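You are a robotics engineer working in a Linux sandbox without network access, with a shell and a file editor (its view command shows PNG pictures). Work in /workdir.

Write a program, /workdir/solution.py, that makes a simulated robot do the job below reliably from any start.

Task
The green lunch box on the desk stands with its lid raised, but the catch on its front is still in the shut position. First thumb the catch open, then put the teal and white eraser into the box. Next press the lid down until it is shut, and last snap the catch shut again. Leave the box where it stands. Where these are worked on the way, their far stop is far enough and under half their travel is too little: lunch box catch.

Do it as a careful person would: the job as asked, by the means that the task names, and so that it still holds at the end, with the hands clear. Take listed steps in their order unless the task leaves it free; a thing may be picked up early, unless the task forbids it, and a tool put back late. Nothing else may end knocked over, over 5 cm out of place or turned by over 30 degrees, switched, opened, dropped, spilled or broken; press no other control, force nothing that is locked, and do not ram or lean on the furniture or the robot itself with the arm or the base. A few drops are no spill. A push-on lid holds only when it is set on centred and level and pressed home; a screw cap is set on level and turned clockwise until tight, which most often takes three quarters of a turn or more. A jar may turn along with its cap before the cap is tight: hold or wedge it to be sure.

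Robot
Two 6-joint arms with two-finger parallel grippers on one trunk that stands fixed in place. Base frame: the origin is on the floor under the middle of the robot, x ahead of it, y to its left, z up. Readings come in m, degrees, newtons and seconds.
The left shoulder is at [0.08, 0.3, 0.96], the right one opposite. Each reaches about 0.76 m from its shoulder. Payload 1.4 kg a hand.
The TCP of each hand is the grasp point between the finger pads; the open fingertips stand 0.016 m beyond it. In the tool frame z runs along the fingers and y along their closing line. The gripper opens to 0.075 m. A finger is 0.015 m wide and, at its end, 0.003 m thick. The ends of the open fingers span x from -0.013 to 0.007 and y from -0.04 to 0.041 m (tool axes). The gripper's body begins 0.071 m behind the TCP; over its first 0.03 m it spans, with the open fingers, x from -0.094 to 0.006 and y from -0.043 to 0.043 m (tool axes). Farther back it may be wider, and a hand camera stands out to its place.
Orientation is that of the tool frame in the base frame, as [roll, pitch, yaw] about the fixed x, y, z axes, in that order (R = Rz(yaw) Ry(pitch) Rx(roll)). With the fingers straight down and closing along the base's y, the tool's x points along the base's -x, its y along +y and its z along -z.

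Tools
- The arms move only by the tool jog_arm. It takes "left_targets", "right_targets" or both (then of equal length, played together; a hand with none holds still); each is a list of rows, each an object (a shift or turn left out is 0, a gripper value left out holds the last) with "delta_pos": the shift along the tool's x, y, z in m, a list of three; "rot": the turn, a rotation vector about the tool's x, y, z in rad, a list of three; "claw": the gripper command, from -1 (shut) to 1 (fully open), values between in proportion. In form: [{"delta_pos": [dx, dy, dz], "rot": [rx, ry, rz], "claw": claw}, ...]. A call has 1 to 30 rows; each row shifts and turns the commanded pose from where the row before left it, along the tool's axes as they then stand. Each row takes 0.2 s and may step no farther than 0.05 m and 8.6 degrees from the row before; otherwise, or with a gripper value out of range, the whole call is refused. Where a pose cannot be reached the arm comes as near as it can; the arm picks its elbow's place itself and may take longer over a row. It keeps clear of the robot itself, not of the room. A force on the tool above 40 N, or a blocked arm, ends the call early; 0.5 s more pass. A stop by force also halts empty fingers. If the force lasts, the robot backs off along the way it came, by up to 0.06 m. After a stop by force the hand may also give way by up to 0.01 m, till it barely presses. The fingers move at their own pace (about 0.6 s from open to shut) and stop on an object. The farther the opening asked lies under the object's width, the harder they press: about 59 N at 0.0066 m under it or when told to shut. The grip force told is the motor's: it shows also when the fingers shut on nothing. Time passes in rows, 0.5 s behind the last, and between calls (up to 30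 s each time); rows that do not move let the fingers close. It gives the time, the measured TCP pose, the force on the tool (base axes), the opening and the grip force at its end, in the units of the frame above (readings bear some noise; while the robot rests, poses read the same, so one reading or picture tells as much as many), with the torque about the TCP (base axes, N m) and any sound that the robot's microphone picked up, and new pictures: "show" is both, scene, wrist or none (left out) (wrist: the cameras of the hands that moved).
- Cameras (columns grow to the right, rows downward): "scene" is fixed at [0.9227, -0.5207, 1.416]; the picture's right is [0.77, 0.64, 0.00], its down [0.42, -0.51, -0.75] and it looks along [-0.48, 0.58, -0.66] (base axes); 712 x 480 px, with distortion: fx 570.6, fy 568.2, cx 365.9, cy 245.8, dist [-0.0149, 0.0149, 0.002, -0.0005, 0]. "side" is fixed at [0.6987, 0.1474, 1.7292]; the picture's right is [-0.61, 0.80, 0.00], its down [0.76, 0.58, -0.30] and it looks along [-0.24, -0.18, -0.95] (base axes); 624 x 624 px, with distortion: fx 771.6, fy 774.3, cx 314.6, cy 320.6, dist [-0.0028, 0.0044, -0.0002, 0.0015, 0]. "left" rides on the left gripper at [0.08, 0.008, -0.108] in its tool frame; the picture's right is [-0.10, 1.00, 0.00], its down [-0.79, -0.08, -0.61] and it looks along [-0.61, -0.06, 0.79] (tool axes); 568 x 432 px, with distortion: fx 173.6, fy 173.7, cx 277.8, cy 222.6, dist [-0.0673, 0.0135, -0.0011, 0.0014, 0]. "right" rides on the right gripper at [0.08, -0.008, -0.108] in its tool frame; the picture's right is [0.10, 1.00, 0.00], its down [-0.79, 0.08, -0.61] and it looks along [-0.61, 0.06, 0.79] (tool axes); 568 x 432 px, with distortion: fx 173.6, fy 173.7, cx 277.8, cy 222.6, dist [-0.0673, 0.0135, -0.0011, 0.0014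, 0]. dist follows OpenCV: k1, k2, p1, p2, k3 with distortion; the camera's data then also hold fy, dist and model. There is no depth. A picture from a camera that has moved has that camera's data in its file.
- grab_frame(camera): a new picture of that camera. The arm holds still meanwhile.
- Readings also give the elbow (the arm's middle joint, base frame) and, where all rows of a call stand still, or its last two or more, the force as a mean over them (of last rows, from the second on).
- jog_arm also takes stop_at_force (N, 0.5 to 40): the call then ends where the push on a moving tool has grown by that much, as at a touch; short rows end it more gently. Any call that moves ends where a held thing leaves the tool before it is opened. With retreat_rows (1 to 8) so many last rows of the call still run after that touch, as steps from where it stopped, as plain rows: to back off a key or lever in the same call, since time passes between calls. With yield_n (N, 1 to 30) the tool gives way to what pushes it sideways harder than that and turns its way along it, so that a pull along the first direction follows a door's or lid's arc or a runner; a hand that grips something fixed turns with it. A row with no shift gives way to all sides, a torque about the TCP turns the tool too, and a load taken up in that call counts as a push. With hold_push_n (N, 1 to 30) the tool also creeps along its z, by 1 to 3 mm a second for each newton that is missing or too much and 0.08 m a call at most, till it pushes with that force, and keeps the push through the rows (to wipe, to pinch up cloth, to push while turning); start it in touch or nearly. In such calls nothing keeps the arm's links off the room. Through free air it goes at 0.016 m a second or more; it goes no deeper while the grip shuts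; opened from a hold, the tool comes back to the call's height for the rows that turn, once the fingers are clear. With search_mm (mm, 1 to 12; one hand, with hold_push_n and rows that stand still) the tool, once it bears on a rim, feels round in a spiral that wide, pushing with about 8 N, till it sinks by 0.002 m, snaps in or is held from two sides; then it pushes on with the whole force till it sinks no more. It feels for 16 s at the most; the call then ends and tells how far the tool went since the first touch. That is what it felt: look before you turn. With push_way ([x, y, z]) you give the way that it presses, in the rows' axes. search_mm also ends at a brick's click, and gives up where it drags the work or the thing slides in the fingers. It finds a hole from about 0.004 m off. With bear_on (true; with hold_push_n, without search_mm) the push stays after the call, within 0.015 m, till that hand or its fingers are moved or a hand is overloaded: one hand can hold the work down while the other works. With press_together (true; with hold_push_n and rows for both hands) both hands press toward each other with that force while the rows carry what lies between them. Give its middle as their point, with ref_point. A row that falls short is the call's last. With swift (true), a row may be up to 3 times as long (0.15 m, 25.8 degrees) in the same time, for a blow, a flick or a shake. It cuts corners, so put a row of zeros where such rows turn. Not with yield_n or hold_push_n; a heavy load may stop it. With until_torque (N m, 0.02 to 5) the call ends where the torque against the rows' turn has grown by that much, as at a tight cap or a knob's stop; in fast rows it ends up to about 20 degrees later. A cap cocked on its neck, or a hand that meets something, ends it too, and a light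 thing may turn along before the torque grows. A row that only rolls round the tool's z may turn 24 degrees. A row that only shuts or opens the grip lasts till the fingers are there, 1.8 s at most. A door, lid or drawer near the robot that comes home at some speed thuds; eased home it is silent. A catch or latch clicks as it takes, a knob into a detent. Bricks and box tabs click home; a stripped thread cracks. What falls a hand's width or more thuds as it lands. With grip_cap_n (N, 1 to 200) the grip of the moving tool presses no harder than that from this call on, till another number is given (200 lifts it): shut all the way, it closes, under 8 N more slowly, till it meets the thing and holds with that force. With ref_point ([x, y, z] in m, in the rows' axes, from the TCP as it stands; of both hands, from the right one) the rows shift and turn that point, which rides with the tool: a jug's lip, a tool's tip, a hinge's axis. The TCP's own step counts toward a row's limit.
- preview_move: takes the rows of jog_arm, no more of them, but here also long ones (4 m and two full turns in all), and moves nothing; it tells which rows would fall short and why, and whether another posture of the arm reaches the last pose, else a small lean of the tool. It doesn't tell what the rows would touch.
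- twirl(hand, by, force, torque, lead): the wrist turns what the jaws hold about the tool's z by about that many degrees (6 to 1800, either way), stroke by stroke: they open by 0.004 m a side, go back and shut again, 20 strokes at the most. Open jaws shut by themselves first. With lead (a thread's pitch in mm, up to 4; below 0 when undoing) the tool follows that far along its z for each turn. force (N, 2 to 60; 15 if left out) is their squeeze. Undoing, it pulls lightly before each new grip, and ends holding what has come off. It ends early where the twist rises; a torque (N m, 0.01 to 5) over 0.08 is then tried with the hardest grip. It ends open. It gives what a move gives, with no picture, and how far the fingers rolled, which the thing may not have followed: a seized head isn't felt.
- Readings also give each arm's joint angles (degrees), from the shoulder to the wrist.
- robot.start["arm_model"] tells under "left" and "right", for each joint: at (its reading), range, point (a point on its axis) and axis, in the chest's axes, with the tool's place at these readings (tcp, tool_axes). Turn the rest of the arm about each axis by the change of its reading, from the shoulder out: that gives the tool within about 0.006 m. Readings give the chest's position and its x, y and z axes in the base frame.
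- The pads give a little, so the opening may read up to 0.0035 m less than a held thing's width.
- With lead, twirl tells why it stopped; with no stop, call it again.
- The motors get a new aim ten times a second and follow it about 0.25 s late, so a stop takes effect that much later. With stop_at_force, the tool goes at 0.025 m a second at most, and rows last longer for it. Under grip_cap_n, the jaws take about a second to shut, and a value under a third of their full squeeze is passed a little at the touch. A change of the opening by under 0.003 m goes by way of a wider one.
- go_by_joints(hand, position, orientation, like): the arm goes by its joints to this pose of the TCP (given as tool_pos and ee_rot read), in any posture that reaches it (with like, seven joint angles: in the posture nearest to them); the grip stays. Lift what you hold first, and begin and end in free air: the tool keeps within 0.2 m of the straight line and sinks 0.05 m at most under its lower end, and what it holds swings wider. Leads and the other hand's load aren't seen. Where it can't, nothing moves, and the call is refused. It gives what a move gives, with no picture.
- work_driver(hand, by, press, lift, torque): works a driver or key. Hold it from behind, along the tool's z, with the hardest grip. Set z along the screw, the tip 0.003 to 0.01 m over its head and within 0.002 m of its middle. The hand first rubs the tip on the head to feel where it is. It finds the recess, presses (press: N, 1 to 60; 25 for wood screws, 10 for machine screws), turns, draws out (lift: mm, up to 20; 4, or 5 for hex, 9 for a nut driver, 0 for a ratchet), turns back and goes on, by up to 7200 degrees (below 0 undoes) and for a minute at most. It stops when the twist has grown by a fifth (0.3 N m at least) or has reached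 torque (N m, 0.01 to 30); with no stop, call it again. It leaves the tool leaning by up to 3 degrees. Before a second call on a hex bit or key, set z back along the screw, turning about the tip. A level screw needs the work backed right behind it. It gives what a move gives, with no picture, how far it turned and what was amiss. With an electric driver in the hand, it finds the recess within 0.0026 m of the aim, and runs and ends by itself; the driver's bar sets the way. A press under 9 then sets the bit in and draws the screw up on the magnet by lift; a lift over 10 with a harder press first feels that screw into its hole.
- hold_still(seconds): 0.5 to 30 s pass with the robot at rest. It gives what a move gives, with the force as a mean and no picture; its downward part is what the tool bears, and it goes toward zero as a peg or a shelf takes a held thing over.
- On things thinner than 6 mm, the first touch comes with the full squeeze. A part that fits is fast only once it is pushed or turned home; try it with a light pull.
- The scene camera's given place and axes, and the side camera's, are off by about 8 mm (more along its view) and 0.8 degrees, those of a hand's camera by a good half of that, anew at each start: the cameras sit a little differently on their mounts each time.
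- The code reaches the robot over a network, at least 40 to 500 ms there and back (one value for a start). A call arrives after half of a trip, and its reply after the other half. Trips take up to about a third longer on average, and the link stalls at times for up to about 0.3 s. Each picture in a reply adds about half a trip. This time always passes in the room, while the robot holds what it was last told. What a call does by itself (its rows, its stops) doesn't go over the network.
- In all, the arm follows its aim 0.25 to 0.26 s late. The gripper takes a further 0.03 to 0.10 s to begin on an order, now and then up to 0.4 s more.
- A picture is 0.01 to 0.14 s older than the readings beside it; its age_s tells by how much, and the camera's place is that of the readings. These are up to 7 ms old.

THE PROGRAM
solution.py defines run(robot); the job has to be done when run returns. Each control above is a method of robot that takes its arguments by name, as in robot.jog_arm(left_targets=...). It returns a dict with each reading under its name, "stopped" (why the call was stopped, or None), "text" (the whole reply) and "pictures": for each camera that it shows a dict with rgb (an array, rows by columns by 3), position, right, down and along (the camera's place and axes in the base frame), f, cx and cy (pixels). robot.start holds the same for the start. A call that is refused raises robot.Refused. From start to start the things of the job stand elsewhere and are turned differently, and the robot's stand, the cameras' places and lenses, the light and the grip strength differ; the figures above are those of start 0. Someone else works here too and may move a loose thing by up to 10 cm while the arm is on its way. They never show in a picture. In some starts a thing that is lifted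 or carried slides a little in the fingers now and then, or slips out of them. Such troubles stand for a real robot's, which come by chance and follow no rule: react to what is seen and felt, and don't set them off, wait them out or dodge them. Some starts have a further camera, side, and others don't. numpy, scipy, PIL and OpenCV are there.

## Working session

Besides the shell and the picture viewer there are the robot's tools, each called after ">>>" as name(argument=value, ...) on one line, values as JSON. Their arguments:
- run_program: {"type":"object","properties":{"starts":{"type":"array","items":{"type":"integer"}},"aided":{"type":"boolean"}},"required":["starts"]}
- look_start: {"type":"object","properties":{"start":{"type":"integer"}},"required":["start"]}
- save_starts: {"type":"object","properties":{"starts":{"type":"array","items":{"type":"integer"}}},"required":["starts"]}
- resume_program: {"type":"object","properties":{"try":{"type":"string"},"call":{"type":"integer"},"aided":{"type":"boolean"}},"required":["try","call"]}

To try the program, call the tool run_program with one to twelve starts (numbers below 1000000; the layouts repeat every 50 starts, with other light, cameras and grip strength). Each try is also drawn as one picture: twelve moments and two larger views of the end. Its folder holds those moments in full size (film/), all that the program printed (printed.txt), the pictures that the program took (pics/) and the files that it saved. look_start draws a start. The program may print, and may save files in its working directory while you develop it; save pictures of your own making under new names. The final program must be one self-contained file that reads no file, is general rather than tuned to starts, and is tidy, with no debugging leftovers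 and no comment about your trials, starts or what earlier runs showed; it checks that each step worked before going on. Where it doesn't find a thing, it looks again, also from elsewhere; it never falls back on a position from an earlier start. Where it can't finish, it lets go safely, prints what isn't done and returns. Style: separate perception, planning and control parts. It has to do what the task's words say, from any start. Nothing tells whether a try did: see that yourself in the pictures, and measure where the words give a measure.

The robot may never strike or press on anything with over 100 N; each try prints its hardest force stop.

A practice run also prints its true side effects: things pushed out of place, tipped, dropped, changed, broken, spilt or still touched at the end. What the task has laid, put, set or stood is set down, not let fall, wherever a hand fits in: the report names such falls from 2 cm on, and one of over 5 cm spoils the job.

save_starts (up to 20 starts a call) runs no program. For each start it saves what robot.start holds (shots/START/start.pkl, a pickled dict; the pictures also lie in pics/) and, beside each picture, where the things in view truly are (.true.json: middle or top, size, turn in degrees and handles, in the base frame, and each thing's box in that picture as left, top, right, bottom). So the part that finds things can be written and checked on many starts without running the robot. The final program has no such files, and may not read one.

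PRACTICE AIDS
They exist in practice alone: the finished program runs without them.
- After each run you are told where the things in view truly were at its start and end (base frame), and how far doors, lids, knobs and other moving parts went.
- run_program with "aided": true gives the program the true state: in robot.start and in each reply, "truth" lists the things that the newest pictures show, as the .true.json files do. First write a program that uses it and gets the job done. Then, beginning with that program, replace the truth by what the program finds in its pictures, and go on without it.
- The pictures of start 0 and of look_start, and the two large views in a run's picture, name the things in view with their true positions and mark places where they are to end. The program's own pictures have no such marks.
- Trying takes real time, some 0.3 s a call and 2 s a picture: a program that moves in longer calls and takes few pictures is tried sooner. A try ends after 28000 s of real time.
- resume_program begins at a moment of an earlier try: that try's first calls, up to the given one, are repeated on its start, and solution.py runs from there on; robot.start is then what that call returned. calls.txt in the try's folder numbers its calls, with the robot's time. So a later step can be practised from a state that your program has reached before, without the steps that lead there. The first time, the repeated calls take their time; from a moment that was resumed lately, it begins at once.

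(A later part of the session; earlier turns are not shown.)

>>> run_program(starts=[313,402,405,408,411,414,417,420,423,426,429,432])

```text
start 313: the program ran to its end; ended at 323 s after 158 calls; force stops 0; side effects: none; picture: runs/028_start313/film.png
truly, at the start (base frame, m): lunch box catch middle [0.439, -0.164, 0.807], turned to 0.0 degrees (shut 0.0, open 80.0); eraser middle [0.532, 0.151, 0.766], turned -129.0 degrees; lunch box middle [0.517, -0.155, 0.781], turned -83.0 degrees; lunch box lid middle [0.59, -0.146, 0.881], turned to 75.0 degrees (shut 0.0, open 105.0); front wheel middle [0.669, 0.42, 0.766], turned to 0.0 degrees (shut 0.0, open 360.0); toy car middle [0.662, 0.44, 0.773], turned -70.0 degrees; rear wheel middle [0.655, 0.46, 0.766], turned to 0.0 degrees (shut 0.0, open 360.0); coin middle [0.7, 0.3, 0.761], turned -90.0 degrees; tumbler middle [0.73, -0.22, 0.806], turned -90.0 degrees; sponge middle [0.72, -0.46, 0.778]; pencil middle [0.722, 0.14, 0.764], turned -8.0 degrees; letter block middle [0.772, 0.4, 0.777], turned -102.0 degrees; coin middle [0.78, 0.3, 0.761], turned -90.0 degrees; coin middle [0.79, 0.245, 0.761], turned -90.0 degrees; water bottle middle [0.83, -0.32, 0.866], turned -90.0 degrees; lid middle [0.83, -0.32, 0.97], turned -90.0 degrees
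truly, at the end (base frame, m): lunch box catch middle [0.442, -0.164, 0.807], turned to 0.0 degrees (shut 0.0, open 80.0); lunch box middle [0.519, -0.155, 0.781], turned -83.0 degrees; lunch box lid middle [0.517, -0.156, 0.827], turned to -0.0 degrees (shut 0.0, open 105.0); toy car middle [0.662, 0.44, 0.773], turned -70.0 degrees; rear wheel middle [0.655, 0.46, 0.766], turned to 0.0 degrees (shut 0.0, open 360.0); front wheel middle [0.669, 0.42, 0.766], turned to 0.0 degrees (shut 0.0, open 360.0); coin middle [0.7, 0.3, 0.761], turned -90.0 degrees; sponge middle [0.72, -0.46, 0.778]
truly, parts that move: lunch box catch turns from 0 (shut) to 80 (open) degrees: 0 at the start, 0 to 80 on the way, 0 at the end; lunch box lid turns from 0 (shut) to 105 (open) degrees: 75 at the start, -0 to 105 on the way, -0 at the end; front wheel turns from 0 (shut) to 360 (open) degrees: 0 at the start, 0 to 0 on the way, 0 at the end; rear wheel turns from 0 (shut) to 360 (open) degrees: 0 at the start, 0 to 0 on the way, 0 at the end
Done: the eraser is in the lunch box, and lid and catch are shut.

start 402: the program ran to its end; ended at 316 s after 148 calls; force stops 0; side effects: none; picture: runs/028_start402/film.png
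truly, at the start (base frame, m): lunch box catch middle [0.387, -0.082, 0.807], turned to 0.0 degrees (shut 0.0, open 80.0); eraser middle [0.426, 0.156, 0.766], turned -120.0 degrees; lunch box middle [0.463, -0.062, 0.781], turned -75.0 degrees; lunch box lid middle [0.534, -0.043, 0.881], turned to 75.0 degrees (shut 0.0, open 105.0); coin middle [0.7, 0.3, 0.761], turned -90.0 degrees; front wheel middle [0.681, 0.42, 0.766], turned to 0.0 degrees (shut 0.0, open 360.0); toy car middle [0.674, 0.44, 0.773], turned -70.0 degrees; rear wheel middle [0.667, 0.46, 0.766], turned to 0.0 degrees (shut 0.0, open 360.0); tumbler middle [0.73, -0.22, 0.806], turned -90.0 degrees; sponge middle [0.72, -0.46, 0.778]; pencil middle [0.734, 0.14, 0.764], turned -8.0 degrees; coin middle [0.78, 0.3, 0.761], turned -90.0 degrees; letter block middle [0.784, 0.4, 0.777], turned -102.0 degrees; coin middle [0.79, 0.245, 0.761], turned -90.0 degrees; water bottle middle [0.83, -0.32, 0.866], turned -90.0 degrees; lid middle [0.83, -0.32, 0.97], turned -90.0 degrees
truly, at the end (base frame, m): lunch box catch middle [0.385, -0.082, 0.807], turned to 0.0 degrees (shut 0.0, open 80.0); lunch box middle [0.461, -0.063, 0.781], turned -76.0 degrees; lunch box lid middle [0.458, -0.064, 0.827], turned to -0.0 degrees (shut 0.0, open 105.0); toy car middle [0.674, 0.44, 0.773], turned -70.0 degrees; rear wheel middle [0.667, 0.46, 0.766], turned to 0.0 degrees (shut 0.0, open 360.0); front wheel middle [0.681, 0.42, 0.766], turned to 0.0 degrees (shut 0.0, open 360.0); coin middle [0.7, 0.3, 0.761], turned -90.0 degrees; sponge middle [0.72, -0.46, 0.778]; tumbler middle [0.73, -0.22, 0.806], turned -90.0 degrees
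truly, parts that move: lunch box catch turns from 0 (shut) to 80 (open) degrees: 0 at the start, 0 to 80 on the way, 0 at the end; lunch box lid turns from 0 (shut) to 105 (open) degrees: 75 at the start, -0 to 105 on the way, -0 at the end; front wheel turns from 0 (shut) to 360 (open) degrees: 0 at the start, 0 to 0 on the way, 0 at the end; rear wheel turns from 0 (shut) to 360 (open) degrees: 0 at the start, 0 to 0 on the way, 0 at the end
Done: the eraser is in the lunch box, and lid and catch are shut.

start 405: the program ran to its end; ended at 318 s after 165 calls; force stops 0; side effects: none; picture: runs/028_start405/film.png
truly, at the start (base frame, m): lunch box catch middle [0.492, -0.05, 0.807], turned to 0.0 degrees (shut 0.0, open 80.0); eraser middle [0.462, 0.175, 0.766], turned 57.0 degrees; lunch box middle [0.57, -0.05, 0.781], turned -90.0 degrees; lunch box lid middle [0.644, -0.05, 0.881], turned to 75.0 degrees (shut 0.0, open 105.0); coin middle [0.7, 0.3, 0.761], turned -90.0 degrees; tumbler middle [0.73, -0.22, 0.806], turned -90.0 degrees; toy car middle [0.72, 0.44, 0.773], turned -70.0 degrees; front wheel middle [0.727, 0.42, 0.766], turned to 0.0 degrees (shut 0.0, open 360.0); rear wheel middle [0.713, 0.46, 0.766], turned to 0.0 degrees (shut 0.0, open 360.0); sponge middle [0.72, -0.46, 0.778]; coin middle [0.78, 0.3, 0.761], turned -90.0 degrees; coin middle [0.79, 0.245, 0.761], turned -90.0 degrees; pencil middle [0.78, 0.14, 0.764], turned -8.0 degrees; water bottle middle [0.83, -0.32, 0.866], turned -90.0 degrees; lid middle [0.83, -0.32, 0.97], turned -90.0 degrees
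truly, at the end (base frame, m): lunch box catch middle [0.49, -0.051, 0.807], turned to 0.0 degrees (shut 0.0, open 80.0); lunch box middle [0.568, -0.051, 0.781], turned -90.0 degrees; lunch box lid middle [0.565, -0.051, 0.827], turned to -0.0 degrees (shut 0.0, open 105.0); coin middle [0.7, 0.3, 0.761], turned -90.0 degrees; toy car middle [0.72, 0.44, 0.773], turned -70.0 degrees; rear wheel middle [0.713, 0.46, 0.766], turned to 0.0 degrees (shut 0.0, open 360.0); sponge middle [0.72, -0.46, 0.778]; front wheel middle [0.727, 0.42, 0.766], turned to 0.0 degrees (shut 0.0, open 360.0)
truly, parts that move: lunch box catch turns from 0 (shut) to 80 (open) degrees: 0 at the start, 0 to 80 on the way, 0 at the end; lunch box lid turns from 0 (shut) to 105 (open) degrees: 75 at the start, -0 to 105 on the way, -0 at the end; front wheel turns from 0 (shut) to 360 (open) degrees: 0 at the start, 0 to 0 on the way, 0 at the end; rear wheel turns from 0 (shut) to 360 (open) degrees: 0 at the start, 0 to 0 on the way, 0 at the end; right hutch drawer slides from 0 (shut) to 150 (open) mm: 0 at the start, 0 to 0 on the way, 0 at the end; radio volume knob turns from 0 (shut) to 270 (open) degrees: 0 at the start, 0 to 0 on the way, 0 at the end
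Done: the eraser is in the lunch box, and lid and catch are shut.

start 408: the program ran to its end; ended at 299 s after 156 calls; force stops 0; side effects: none; picture: runs/028_start408/film.png
truly, at the start (base frame, m): lunch box catch middle [0.437, -0.15, 0.807], turned to 0.0 degrees (shut 0.0, open 80.0); eraser middle [0.541, 0.159, 0.766], turned 41.0 degrees; lunch box middle [0.515, -0.15, 0.781], turned -90.0 degrees; lunch box lid middle [0.589, -0.15, 0.881], turned to 75.0 degrees (shut 0.0, open 105.0); rear wheel middle [0.658, 0.36, 0.766], turned to 0.0 degrees (shut 0.0, open 360.0); toy car middle [0.665, 0.34, 0.773], turned -70.0 degrees; front wheel middle [0.672, 0.32, 0.766], turned to 0.0 degrees (shut 0.0, open 360.0); tumbler middle [0.73, -0.32, 0.806], turned -90.0 degrees; coin middle [0.7, 0.2, 0.761], turned -90.0 degrees; letter block middle [0.775, 0.3, 0.777], turned -102.0 degrees; notebook middle [0.74, -0.1, 0.766], turned -86.0 degrees; coin middle [0.78, 0.2, 0.761], turned -90.0 degrees; sponge middle [0.72, -0.56, 0.778]; baseball cap middle [0.756, 0.487, 0.811], turned -65.0 degrees; pencil middle [0.725, 0.04, 0.764], turned -8.0 degrees; coin middle [0.79, 0.145, 0.761], turned -90.0 degrees
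truly, at the end (base frame, m): lunch box catch middle [0.437, -0.151, 0.807], turned to 0.0 degrees (shut 0.0, open 80.0); lunch box middle [0.515, -0.151, 0.781], turned -90.0 degrees; lunch box lid middle [0.512, -0.151, 0.827], turned to -0.0 degrees (shut 0.0, open 105.0); rear wheel middle [0.658, 0.36, 0.766], turned to 0.0 degrees (shut 0.0, open 360.0); toy car middle [0.665, 0.34, 0.773], turned -70.0 degrees; front wheel middle [0.672, 0.32, 0.766], turned to 0.0 degrees (shut 0.0, open 360.0); tumbler middle [0.73, -0.32, 0.806], turned -90.0 degrees; coin middle [0.7, 0.2, 0.761], turned -90.0 degrees
truly, parts that move: lunch box catch turns from 0 (shut) to 80 (open) degrees: 0 at the start, 0 to 80 on the way, 0 at the end; lunch box lid turns from 0 (shut) to 105 (open) degrees: 75 at the start, -0 to 105 on the way, -0 at the end; rear wheel turns from 0 (shut) to 360 (open) degrees: 0 at the start, 0 to 0 on the way, 0 at the end; front wheel turns from 0 (shut) to 360 (open) degrees: 0 at the start, 0 to 0 on the way, 0 at the end
Done: the eraser is in the lunch box, and lid and catch are shut.

start 411: the program ran to its end; ended at 320 s after 156 calls; force stops 0; side effects: none; picture: runs/028_start411/film.png
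truly, at the start (base frame, m): lunch box catch middle [0.493, -0.216, 0.807], turned to 0.0 degrees (shut 0.0, open 80.0); eraser middle [0.567, 0.143, 0.766], turned -171.0 degrees; lunch box middle [0.571, -0.215, 0.781], turned -90.0 degrees; lunch box lid middle [0.645, -0.214, 0.881], turned to 75.0 degrees (shut 0.0, open 105.0); rear wheel middle [0.743, 0.317, 0.766], turned to 0.0 degrees (shut 0.0, open 360.0); toy car middle [0.75, 0.297, 0.773], turned -70.0 degrees; front wheel middle [0.757, 0.277, 0.766], turned to 0.0 degrees (shut 0.0, open 360.0); coin middle [0.75, 0.2, 0.761], turned -90.0 degrees; tumbler middle [0.78, -0.32, 0.806], turned -90.0 degrees
truly, at the end (base frame, m): lunch box catch middle [0.492, -0.215, 0.807], turned to 0.0 degrees (shut 0.0, open 80.0); lunch box middle [0.57, -0.215, 0.781], turned -90.0 degrees; lunch box lid middle [0.568, -0.215, 0.827], turned to -0.0 degrees (shut 0.0, open 105.0)
truly, parts that move: lunch box catch turns from 0 (shut) to 80 (open) degrees: 0 at the start, 0 to 80 on the way, 0 at the end; lunch box lid turns from 0 (shut) to 105 (open) degrees: 75 at the start, -0 to 105 on the way, -0 at the end; rear wheel turns from 0 (shut) to 360 (open) degrees: 0 at the start, 0 to 0 on the way, 0 at the end; front wheel turns from 0 (shut) to 360 (open) degrees: 0 at the start, 0 to 0 on the way, 0 at the end
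Done: the eraser is in the lunch box, and lid and catch are shut.

start 414: the program ran to its end; ended at 285 s after 149 calls; force stops 0; side effects: none; picture: runs/028_start414/film.png
truly, at the start (base frame, m): lunch box catch middle [0.428, -0.101, 0.807], turned to 0.0 degrees (shut 0.0, open 80.0); eraser middle [0.588, 0.122, 0.766], turned 113.0 degrees; lunch box middle [0.504, -0.084, 0.781], turned -78.0 degrees; lunch box lid middle [0.576, -0.068, 0.881], turned to 75.0 degrees (shut 0.0, open 105.0); toy car middle [0.66, 0.39, 0.773], turned -70.0 degrees; rear wheel middle [0.653, 0.41, 0.766], turned to 0.0 degrees (shut 0.0, open 360.0); front wheel middle [0.667, 0.37, 0.766], turned to 0.0 degrees (shut 0.0, open 360.0); coin middle [0.7, 0.25, 0.761], turned -90.0 degrees; tumbler middle [0.73, -0.27, 0.806], turned -90.0 degrees; letter block middle [0.77, 0.35, 0.777], turned -102.0 degrees; sponge middle [0.72, -0.51, 0.778]; pencil middle [0.72, 0.09, 0.764], turned -8.0 degrees; coin middle [0.78, 0.25, 0.761], turned -90.0 degrees; coin middle [0.79, 0.195, 0.761], turned -90.0 degrees; notebook middle [0.735, -0.05, 0.766], turned -86.0 degrees; water bottle middle [0.83, -0.37, 0.866], turned -90.0 degrees
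truly, at the end (base frame, m): lunch box catch middle [0.427, -0.102, 0.807], turned to 0.0 degrees (shut 0.0, open 80.0); lunch box middle [0.503, -0.085, 0.781], turned -78.0 degrees; lunch box lid middle [0.501, -0.086, 0.827], turned to -0.0 degrees (shut 0.0, open 105.0); rear wheel middle [0.653, 0.41, 0.766], turned to 0.0 degrees (shut 0.0, open 360.0); toy car middle [0.66, 0.39, 0.773], turned -70.0 degrees; front wheel middle [0.667, 0.37, 0.766], turned to 0.0 degrees (shut 0.0, open 360.0); coin middle [0.7, 0.25, 0.761], turned -90.0 degrees; tumbler middle [0.73, -0.27, 0.806], turned -90.0 degrees; sponge middle [0.72, -0.51, 0.778]
truly, parts that move: lunch box catch turns from 0 (shut) to 80 (open) degrees: 0 at the start, 0 to 80 on the way, 0 at the end; lunch box lid turns from 0 (shut) to 105 (open) degrees: 75 at the start, -0 to 105 on the way, -0 at the end; rear wheel turns from 0 (shut) to 360 (open) degrees: 0 at the start, 0 to 0 on the way, 0 at the end; front wheel turns from 0 (shut) to 360 (open) degrees: 0 at the start, 0 to 0 on the way, 0 at the end
Done: the eraser is in the lunch box, and lid and catch are shut.

start 417: the program ran to its end; ended at 284 s after 153 calls; force stops 0; side effects: none; picture: runs/028_start417/film.png
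truly, at the start (base frame, m): lunch box catch middle [0.456, -0.19, 0.807], turned to 0.0 degrees (shut 0.0, open 80.0); eraser middle [0.577, 0.029, 0.766], turned -115.0 degrees; lunch box middle [0.533, -0.203, 0.781], turned -100.0 degrees; lunch box lid middle [0.606, -0.216, 0.881], turned to 75.0 degrees (shut 0.0, open 105.0); tumbler middle [0.73, -0.32, 0.806], turned -90.0 degrees; coin middle [0.7, 0.2, 0.761], turned -90.0 degrees; rear wheel middle [0.739, 0.36, 0.766], turned to 0.0 degrees (shut 0.0, open 360.0); toy car middle [0.746, 0.34, 0.773], turned -70.0 degrees; front wheel middle [0.753, 0.32, 0.766], turned to 0.0 degrees (shut 0.0, open 360.0); coin middle [0.78, 0.2, 0.761], turned -90.0 degrees; sponge middle [0.72, -0.56, 0.778]; coin middle [0.79, 0.145, 0.761], turned -90.0 degrees
truly, at the end (base frame, m): lunch box catch middle [0.457, -0.194, 0.807], turned to 0.0 degrees (shut 0.0, open 80.0); lunch box middle [0.534, -0.207, 0.781], turned -99.0 degrees; lunch box lid middle [0.532, -0.206, 0.827], turned to -0.0 degrees (shut 0.0, open 105.0); tumbler middle [0.73, -0.32, 0.806], turned -90.0 degrees; coin middle [0.7, 0.2, 0.761], turned -90.0 degrees; rear wheel middle [0.739, 0.36, 0.766], turned to 0.0 degrees (shut 0.0, open 360.0)
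truly, parts that move: lunch box catch turns from 0 (shut) to 80 (open) degrees: 0 at the start, 0 to 80 on the way, 0 at the end; lunch box lid turns from 0 (shut) to 105 (open) degrees: 75 at the start, -0 to 105 on the way, -0 at the end; rear wheel turns from 0 (shut) to 360 (open) degrees: 0 at the start, 0 to 0 on the way, 0 at the end; front wheel turns from 0 (shut) to 360 (open) degrees: 0 at the start, 0 to 0 on the way, 0 at the end
Done: the eraser is in the lunch box, and lid and catch are shut.

start 420: the program ran to its end; ended at 322 s after 155 calls; force stops 0; side effects: none; picture: runs/028_start420/film.png
truly, at the start (base frame, m): lunch box catch middle [0.425, -0.179, 0.807], turned to 0.0 degrees (shut 0.0, open 80.0); eraser middle [0.485, 0.205, 0.766], turned 157.0 degrees; lunch box middle [0.502, -0.166, 0.781], turned -80.0 degrees; lunch box lid middle [0.575, -0.154, 0.881], turned to 75.0 degrees (shut 0.0, open 105.0); coin middle [0.65, 0.2, 0.761], turned -90.0 degrees; tumbler middle [0.68, -0.32, 0.806], turned -90.0 degrees; rear wheel middle [0.676, 0.36, 0.766], turned to 0.0 degrees (shut 0.0, open 360.0); toy car middle [0.683, 0.34, 0.773], turned -70.0 degrees; front wheel middle [0.69, 0.32, 0.766], turned to 0.0 degrees (shut 0.0, open 360.0); coin middle [0.73, 0.2, 0.761], turned -90.0 degrees; sponge middle [0.67, -0.56, 0.778]; coin middle [0.74, 0.145, 0.761], turned -90.0 degrees; water bottle middle [0.78, -0.42, 0.866], turned -90.0 degrees; letter block middle [0.793, 0.3, 0.777], turned -102.0 degrees; lid middle [0.78, -0.42, 0.97], turned -90.0 degrees; notebook middle [0.758, -0.1, 0.766], turned -86.0 degrees
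truly, at the end (base frame, m): lunch box catch middle [0.431, -0.181, 0.807], turned to 0.0 degrees (shut 0.0, open 80.0); lunch box middle [0.507, -0.166, 0.781], turned -79.0 degrees; lunch box lid middle [0.505, -0.166, 0.827], turned to -0.0 degrees (shut 0.0, open 105.0); tumbler middle [0.68, -0.32, 0.806], turned -90.0 degrees; rear wheel middle [0.676, 0.36, 0.766], turned to 0.0 degrees (shut 0.0, open 360.0); toy car middle [0.683, 0.34, 0.773], turned -70.0 degrees; coin middle [0.65, 0.2, 0.761], turned -90.0 degrees; front wheel middle [0.69, 0.32, 0.766], turned to 0.0 degrees (shut 0.0, open 360.0); sponge middle [0.67, -0.56, 0.778]
truly, parts that move: lunch box catch turns from 0 (shut) to 80 (open) degrees: 0 at the start, 0 to 80 on the way, 0 at the end; lunch box lid turns from 0 (shut) to 105 (open) degrees: 75 at the start, -0 to 105 on the way, -0 at the end; rear wheel turns from 0 (shut) to 360 (open) degrees: 0 at the start, 0 to 0 on the way, 0 at the end; front wheel turns from 0 (shut) to 360 (open) degrees: 0 at the start, 0 to 0 on the way, 0 at the end
Done: the eraser is in the lunch box, and lid and catch are shut.

start 423: the program ran to its end; ended at 315 s after 158 calls; force stops 0; side effects: none; picture: runs/028_start423/film.png
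truly, at the start (base frame, m): lunch box catch middle [0.515, -0.062, 0.807], turned to 0.0 degrees (shut 0.0, open 80.0); eraser middle [0.466, 0.234, 0.766], turned 146.0 degrees; lunch box middle [0.593, -0.056, 0.781], turned -86.0 degrees; lunch box lid middle [0.667, -0.05, 0.881], turned to 75.0 degrees (shut 0.0, open 105.0); coin middle [0.7, 0.3, 0.761], turned -90.0 degrees; tumbler middle [0.73, -0.22, 0.806], turned -90.0 degrees; sponge middle [0.72, -0.46, 0.778]; toy car middle [0.754, 0.44, 0.773], turned -70.0 degrees; front wheel middle [0.761, 0.42, 0.766], turned to 0.0 degrees (shut 0.0, open 360.0); rear wheel middle [0.747, 0.46, 0.766], turned to 0.0 degrees (shut 0.0, open 360.0); coin middle [0.78, 0.3, 0.761], turned -90.0 degrees; coin middle [0.79, 0.245, 0.761], turned -90.0 degrees; water bottle middle [0.83, -0.32, 0.866], turned -90.0 degrees; lid middle [0.83, -0.32, 0.97], turned -90.0 degrees
truly, at the end (base frame, m): lunch box catch middle [0.515, -0.063, 0.807], turned to 0.0 degrees (shut 0.0, open 80.0); lunch box middle [0.593, -0.057, 0.781], turned -86.0 degrees; lunch box lid middle [0.59, -0.057, 0.827], turned to -0.0 degrees (shut 0.0, open 105.0); coin middle [0.7, 0.3, 0.761], turned -90.0 degrees; sponge middle [0.72, -0.46, 0.778]; tumbler middle [0.73, -0.22, 0.806], turned -90.0 degrees
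truly, parts that move: lunch box catch turns from 0 (shut) to 80 (open) degrees: 0 at the start, 0 to 80 on the way, 0 at the end; lunch box lid turns from 0 (shut) to 105 (open) degrees: 75 at the start, -0 to 105 on the way, -0 at the end; front wheel turns from 0 (shut) to 360 (open) degrees: 0 at the start, 0 to 0 on the way, 0 at the end; rear wheel turns from 0 (shut) to 360 (open) degrees: 0 at the start, 0 to 0 on the way, 0 at the end; radio volume knob turns from 0 (shut) to 270 (open) degrees: 0 at the start, 0 to 0 on the way, 0 at the end; right hutch drawer slides from 0 (shut) to 150 (open) mm: 0 at the start, 0 to 0 on the way, 0 at the end
Done: the eraser is in the lunch box, and lid and catch are shut.

start 426: the program ran to its end; ended at 280 s after 160 calls; force stops 0; side effects: none; picture: runs/028_start426/film.png
truly, at the start (base frame, m): lunch box catch middle [0.478, -0.211, 0.807], turned to 0.0 degrees (shut 0.0, open 80.0); eraser middle [0.609, 0.038, 0.766], turned 37.0 degrees; lunch box middle [0.556, -0.214, 0.781], turned -92.0 degrees; lunch box lid middle [0.63, -0.217, 0.881], turned to 75.0 degrees (shut 0.0, open 105.0); rear wheel middle [0.693, 0.363, 0.766], turned to 0.0 degrees (shut 0.0, open 360.0); toy car middle [0.7, 0.343, 0.773], turned -70.0 degrees; coin middle [0.7, 0.25, 0.761], turned -90.0 degrees; front wheel middle [0.707, 0.323, 0.766], turned to 0.0 degrees (shut 0.0, open 360.0); tumbler middle [0.73, -0.27, 0.806], turned -90.0 degrees; sponge middle [0.72, -0.51, 0.778]; coin middle [0.78, 0.25, 0.761], turned -90.0 degrees; coin middle [0.79, 0.195, 0.761], turned -90.0 degrees; letter block middle [0.81, 0.303, 0.777], turned -102.0 degrees; water bottle middle [0.83,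 -0.37, 0.866], turned -90.0 degrees; notebook middle [0.775, -0.097, 0.766], turned -86.0 degrees; lid middle [0.83, -0.37, 0.97], turned -90.0 degrees
truly, at the end (base frame, m): lunch box catch middle [0.477, -0.211, 0.807], turned to 0.0 degrees (shut 0.0, open 80.0); lunch box middle [0.555, -0.215, 0.781], turned -92.0 degrees; lunch box lid middle [0.553, -0.214, 0.827], turned to -0.0 degrees (shut 0.0, open 105.0); rear wheel middle [0.693, 0.363, 0.766], turned to 0.0 degrees (shut 0.0, open 360.0); toy car middle [0.7, 0.343, 0.773], turned -70.0 degrees; front wheel middle [0.707, 0.323, 0.766], turned to 0.0 degrees (shut 0.0, open 360.0); coin middle [0.7, 0.25, 0.761], turned -90.0 degrees; tumbler middle [0.73, -0.27, 0.806], turned -90.0 degrees; sponge middle [0.72, -0.51, 0.778]
truly, parts that move: lunch box catch turns from 0 (shut) to 80 (open) degrees: 0 at the start, 0 to 80 on the way, 0 at the end; lunch box lid turns from 0 (shut) to 105 (open) degrees: 75 at the start, -0 to 105 on the way, -0 at the end; rear wheel turns from 0 (shut) to 360 (open) degrees: 0 at the start, 0 to 0 on the way, 0 at the end; front wheel turns from 0 (shut) to 360 (open) degrees: 0 at the start, 0 to 0 on the way, 0 at the end; desk fan vanes turns from 0 (shut) to 180 (open) degrees: 0 at the start, 0 to 0 on the way, 0 at the end
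Done: the eraser is in the lunch box, and lid and catch are shut.

start 429: the program ran to its end; ended at 292 s after 148 calls; force stops 0; side effects: none; picture: runs/028_start429/film.png
truly, at the start (base frame, m): lunch box catch middle [0.536, -0.1, 0.807], turned to 0.0 degrees (shut 0.0, open 80.0); eraser middle [0.575, 0.134, 0.766], turned -12.0 degrees; lunch box middle [0.614, -0.1, 0.781], turned -90.0 degrees; lunch box lid middle [0.688, -0.1, 0.881], turned to 75.0 degrees (shut 0.0, open 105.0); coin middle [0.7, 0.25, 0.761], turned -90.0 degrees; tumbler middle [0.73, -0.27, 0.806], turned -90.0 degrees; toy car middle [0.764, 0.39, 0.773], turned -70.0 degrees; rear wheel middle [0.757, 0.41, 0.766], turned to 0.0 degrees (shut 0.0, open 360.0); front wheel middle [0.771, 0.37, 0.766], turned to 0.0 degrees (shut 0.0, open 360.0); sponge middle [0.72, -0.51, 0.778]; coin middle [0.78, 0.25, 0.761], turned -90.0 degrees; coin middle [0.79, 0.195, 0.761], turned -90.0 degrees; water bottle middle [0.83, -0.37, 0.866], turned -90.0 degrees
truly, at the end (base frame, m): lunch box catch middle [0.535, -0.1, 0.807], turned to 0.0 degrees (shut 0.0, open 80.0); lunch box middle [0.613, -0.101, 0.781], turned -90.0 degrees; lunch box lid middle [0.611, -0.101, 0.827], turned to -0.0 degrees (shut 0.0, open 105.0); coin middle [0.7, 0.25, 0.761], turned -90.0 degrees; tumbler middle [0.73, -0.27, 0.806], turned -90.0 degrees; sponge middle [0.72, -0.51, 0.778]
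truly, parts that move: lunch box catch turns from 0 (shut) to 80 (open) degrees: 0 at the start, 0 to 80 on the way, 0 at the end; lunch box lid turns from 0 (shut) to 105 (open) degrees: 75 at the start, -0 to 105 on the way, -0 at the end; rear wheel turns from 0 (shut) to 360 (open) degrees: 0 at the start, 0 to 0 on the way, 0 at the end; front wheel turns from 0 (shut) to 360 (open) degrees: 0 at the start, 0 to 0 on the way, 0 at the end; radio volume knob turns from 0 (shut) to 270 (open) degrees: 0 at the start, 0 to 0 on the way, 0 at the end; radio tuning knob turns from 0 (shut) to 270 (open) degrees: 0 at the start, 0 to 0 on the way, 0 at the end; right hutch drawer slides from 0 (shut) to 150 (open) mm: 0 at the start, 0 to 0 on the way, 0 at the end
Done: the eraser is in the lunch box, and lid and catch are shut.

start 432: the program ran to its end; ended at 265 s after 146 calls; force stops 0; side effects: none; picture: runs/028_start432/film.png
truly, at the start (base frame, m): lunch box catch middle [0.394, -0.055, 0.807], turned to 0.0 degrees (shut 0.0, open 80.0); eraser middle [0.451, 0.289, 0.766], turned 105.0 degrees; lunch box middle [0.471, -0.067, 0.781], turned -99.0 degrees; lunch box lid middle [0.544, -0.078, 0.881], turned to 75.0 degrees (shut 0.0, open 105.0); coin middle [0.65, 0.3, 0.761], turned -90.0 degrees; tumbler middle [0.68, -0.22, 0.806], turned -90.0 degrees; sponge middle [0.67, -0.46, 0.778]; front wheel middle [0.702, 0.42, 0.766], turned to 0.0 degrees (shut 0.0, open 360.0); toy car middle [0.695, 0.44, 0.773], turned -70.0 degrees; rear wheel middle [0.688, 0.46, 0.766], turned to 0.0 degrees (shut 0.0, open 360.0); coin middle [0.73, 0.3, 0.761], turned -90.0 degrees; coin middle [0.74, 0.245, 0.761], turned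 -90.0 degrees; water bottle middle [0.78, -0.32, 0.866], turned -90.0 degrees; lid middle [0.78, -0.32, 0.97], turned -90.0 degrees; pencil middle [0.755, 0.14, 0.764], turned -8.0 degrees; spray bottle middle [0.7, -0.61, 0.895], turned 90.0 degrees
truly, at the end (base frame, m): lunch box catch middle [0.394, -0.055, 0.807], turned to 0.0 degrees (shut 0.0, open 80.0); lunch box middle [0.471, -0.067, 0.781], turned -99.0 degrees; lunch box lid middle [0.469, -0.066, 0.827], turned to -0.0 degrees (shut 0.0, open 105.0); coin middle [0.65, 0.3, 0.761], turned -90.0 degrees; sponge middle [0.67, -0.46, 0.778]; tumbler middle [0.68, -0.22, 0.806], turned -90.0 degrees; toy car middle [0.695, 0.44, 0.773], turned -70.0 degrees; rear wheel middle [0.688, 0.46, 0.766], turned to 0.0 degrees (shut 0.0, open 360.0); front wheel middle [0.702, 0.42, 0.766], turned to 0.0 degrees (shut 0.0, open 360.0); coin middle [0.73, 0.3, 0.761], turned -90.0 degrees; spray bottle middle [0.7, -0.61, 0.895], turned 90.0 degrees; lid middle [0.78, -0.32, 0.97], turned -90.0 degrees
truly, parts that move: lunch box catch turns from 0 (shut) to 80 (open) degrees: 0 at the start, 0 to 80 on the way, 0 at the end; lunch box lid turns from 0 (shut) to 105 (open) degrees: 75 at the start, -0 to 105 on the way, -0 at the end; front wheel turns from 0 (shut) to 360 (open) degrees: 0 at the start, 0 to 0 on the way, 0 at the end; rear wheel turns from 0 (shut) to 360 (open) degrees: 0 at the start, 0 to 0 on the way, 0 at the end
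Done: the eraser is in the lunch box, and lid and catch are shut.
```

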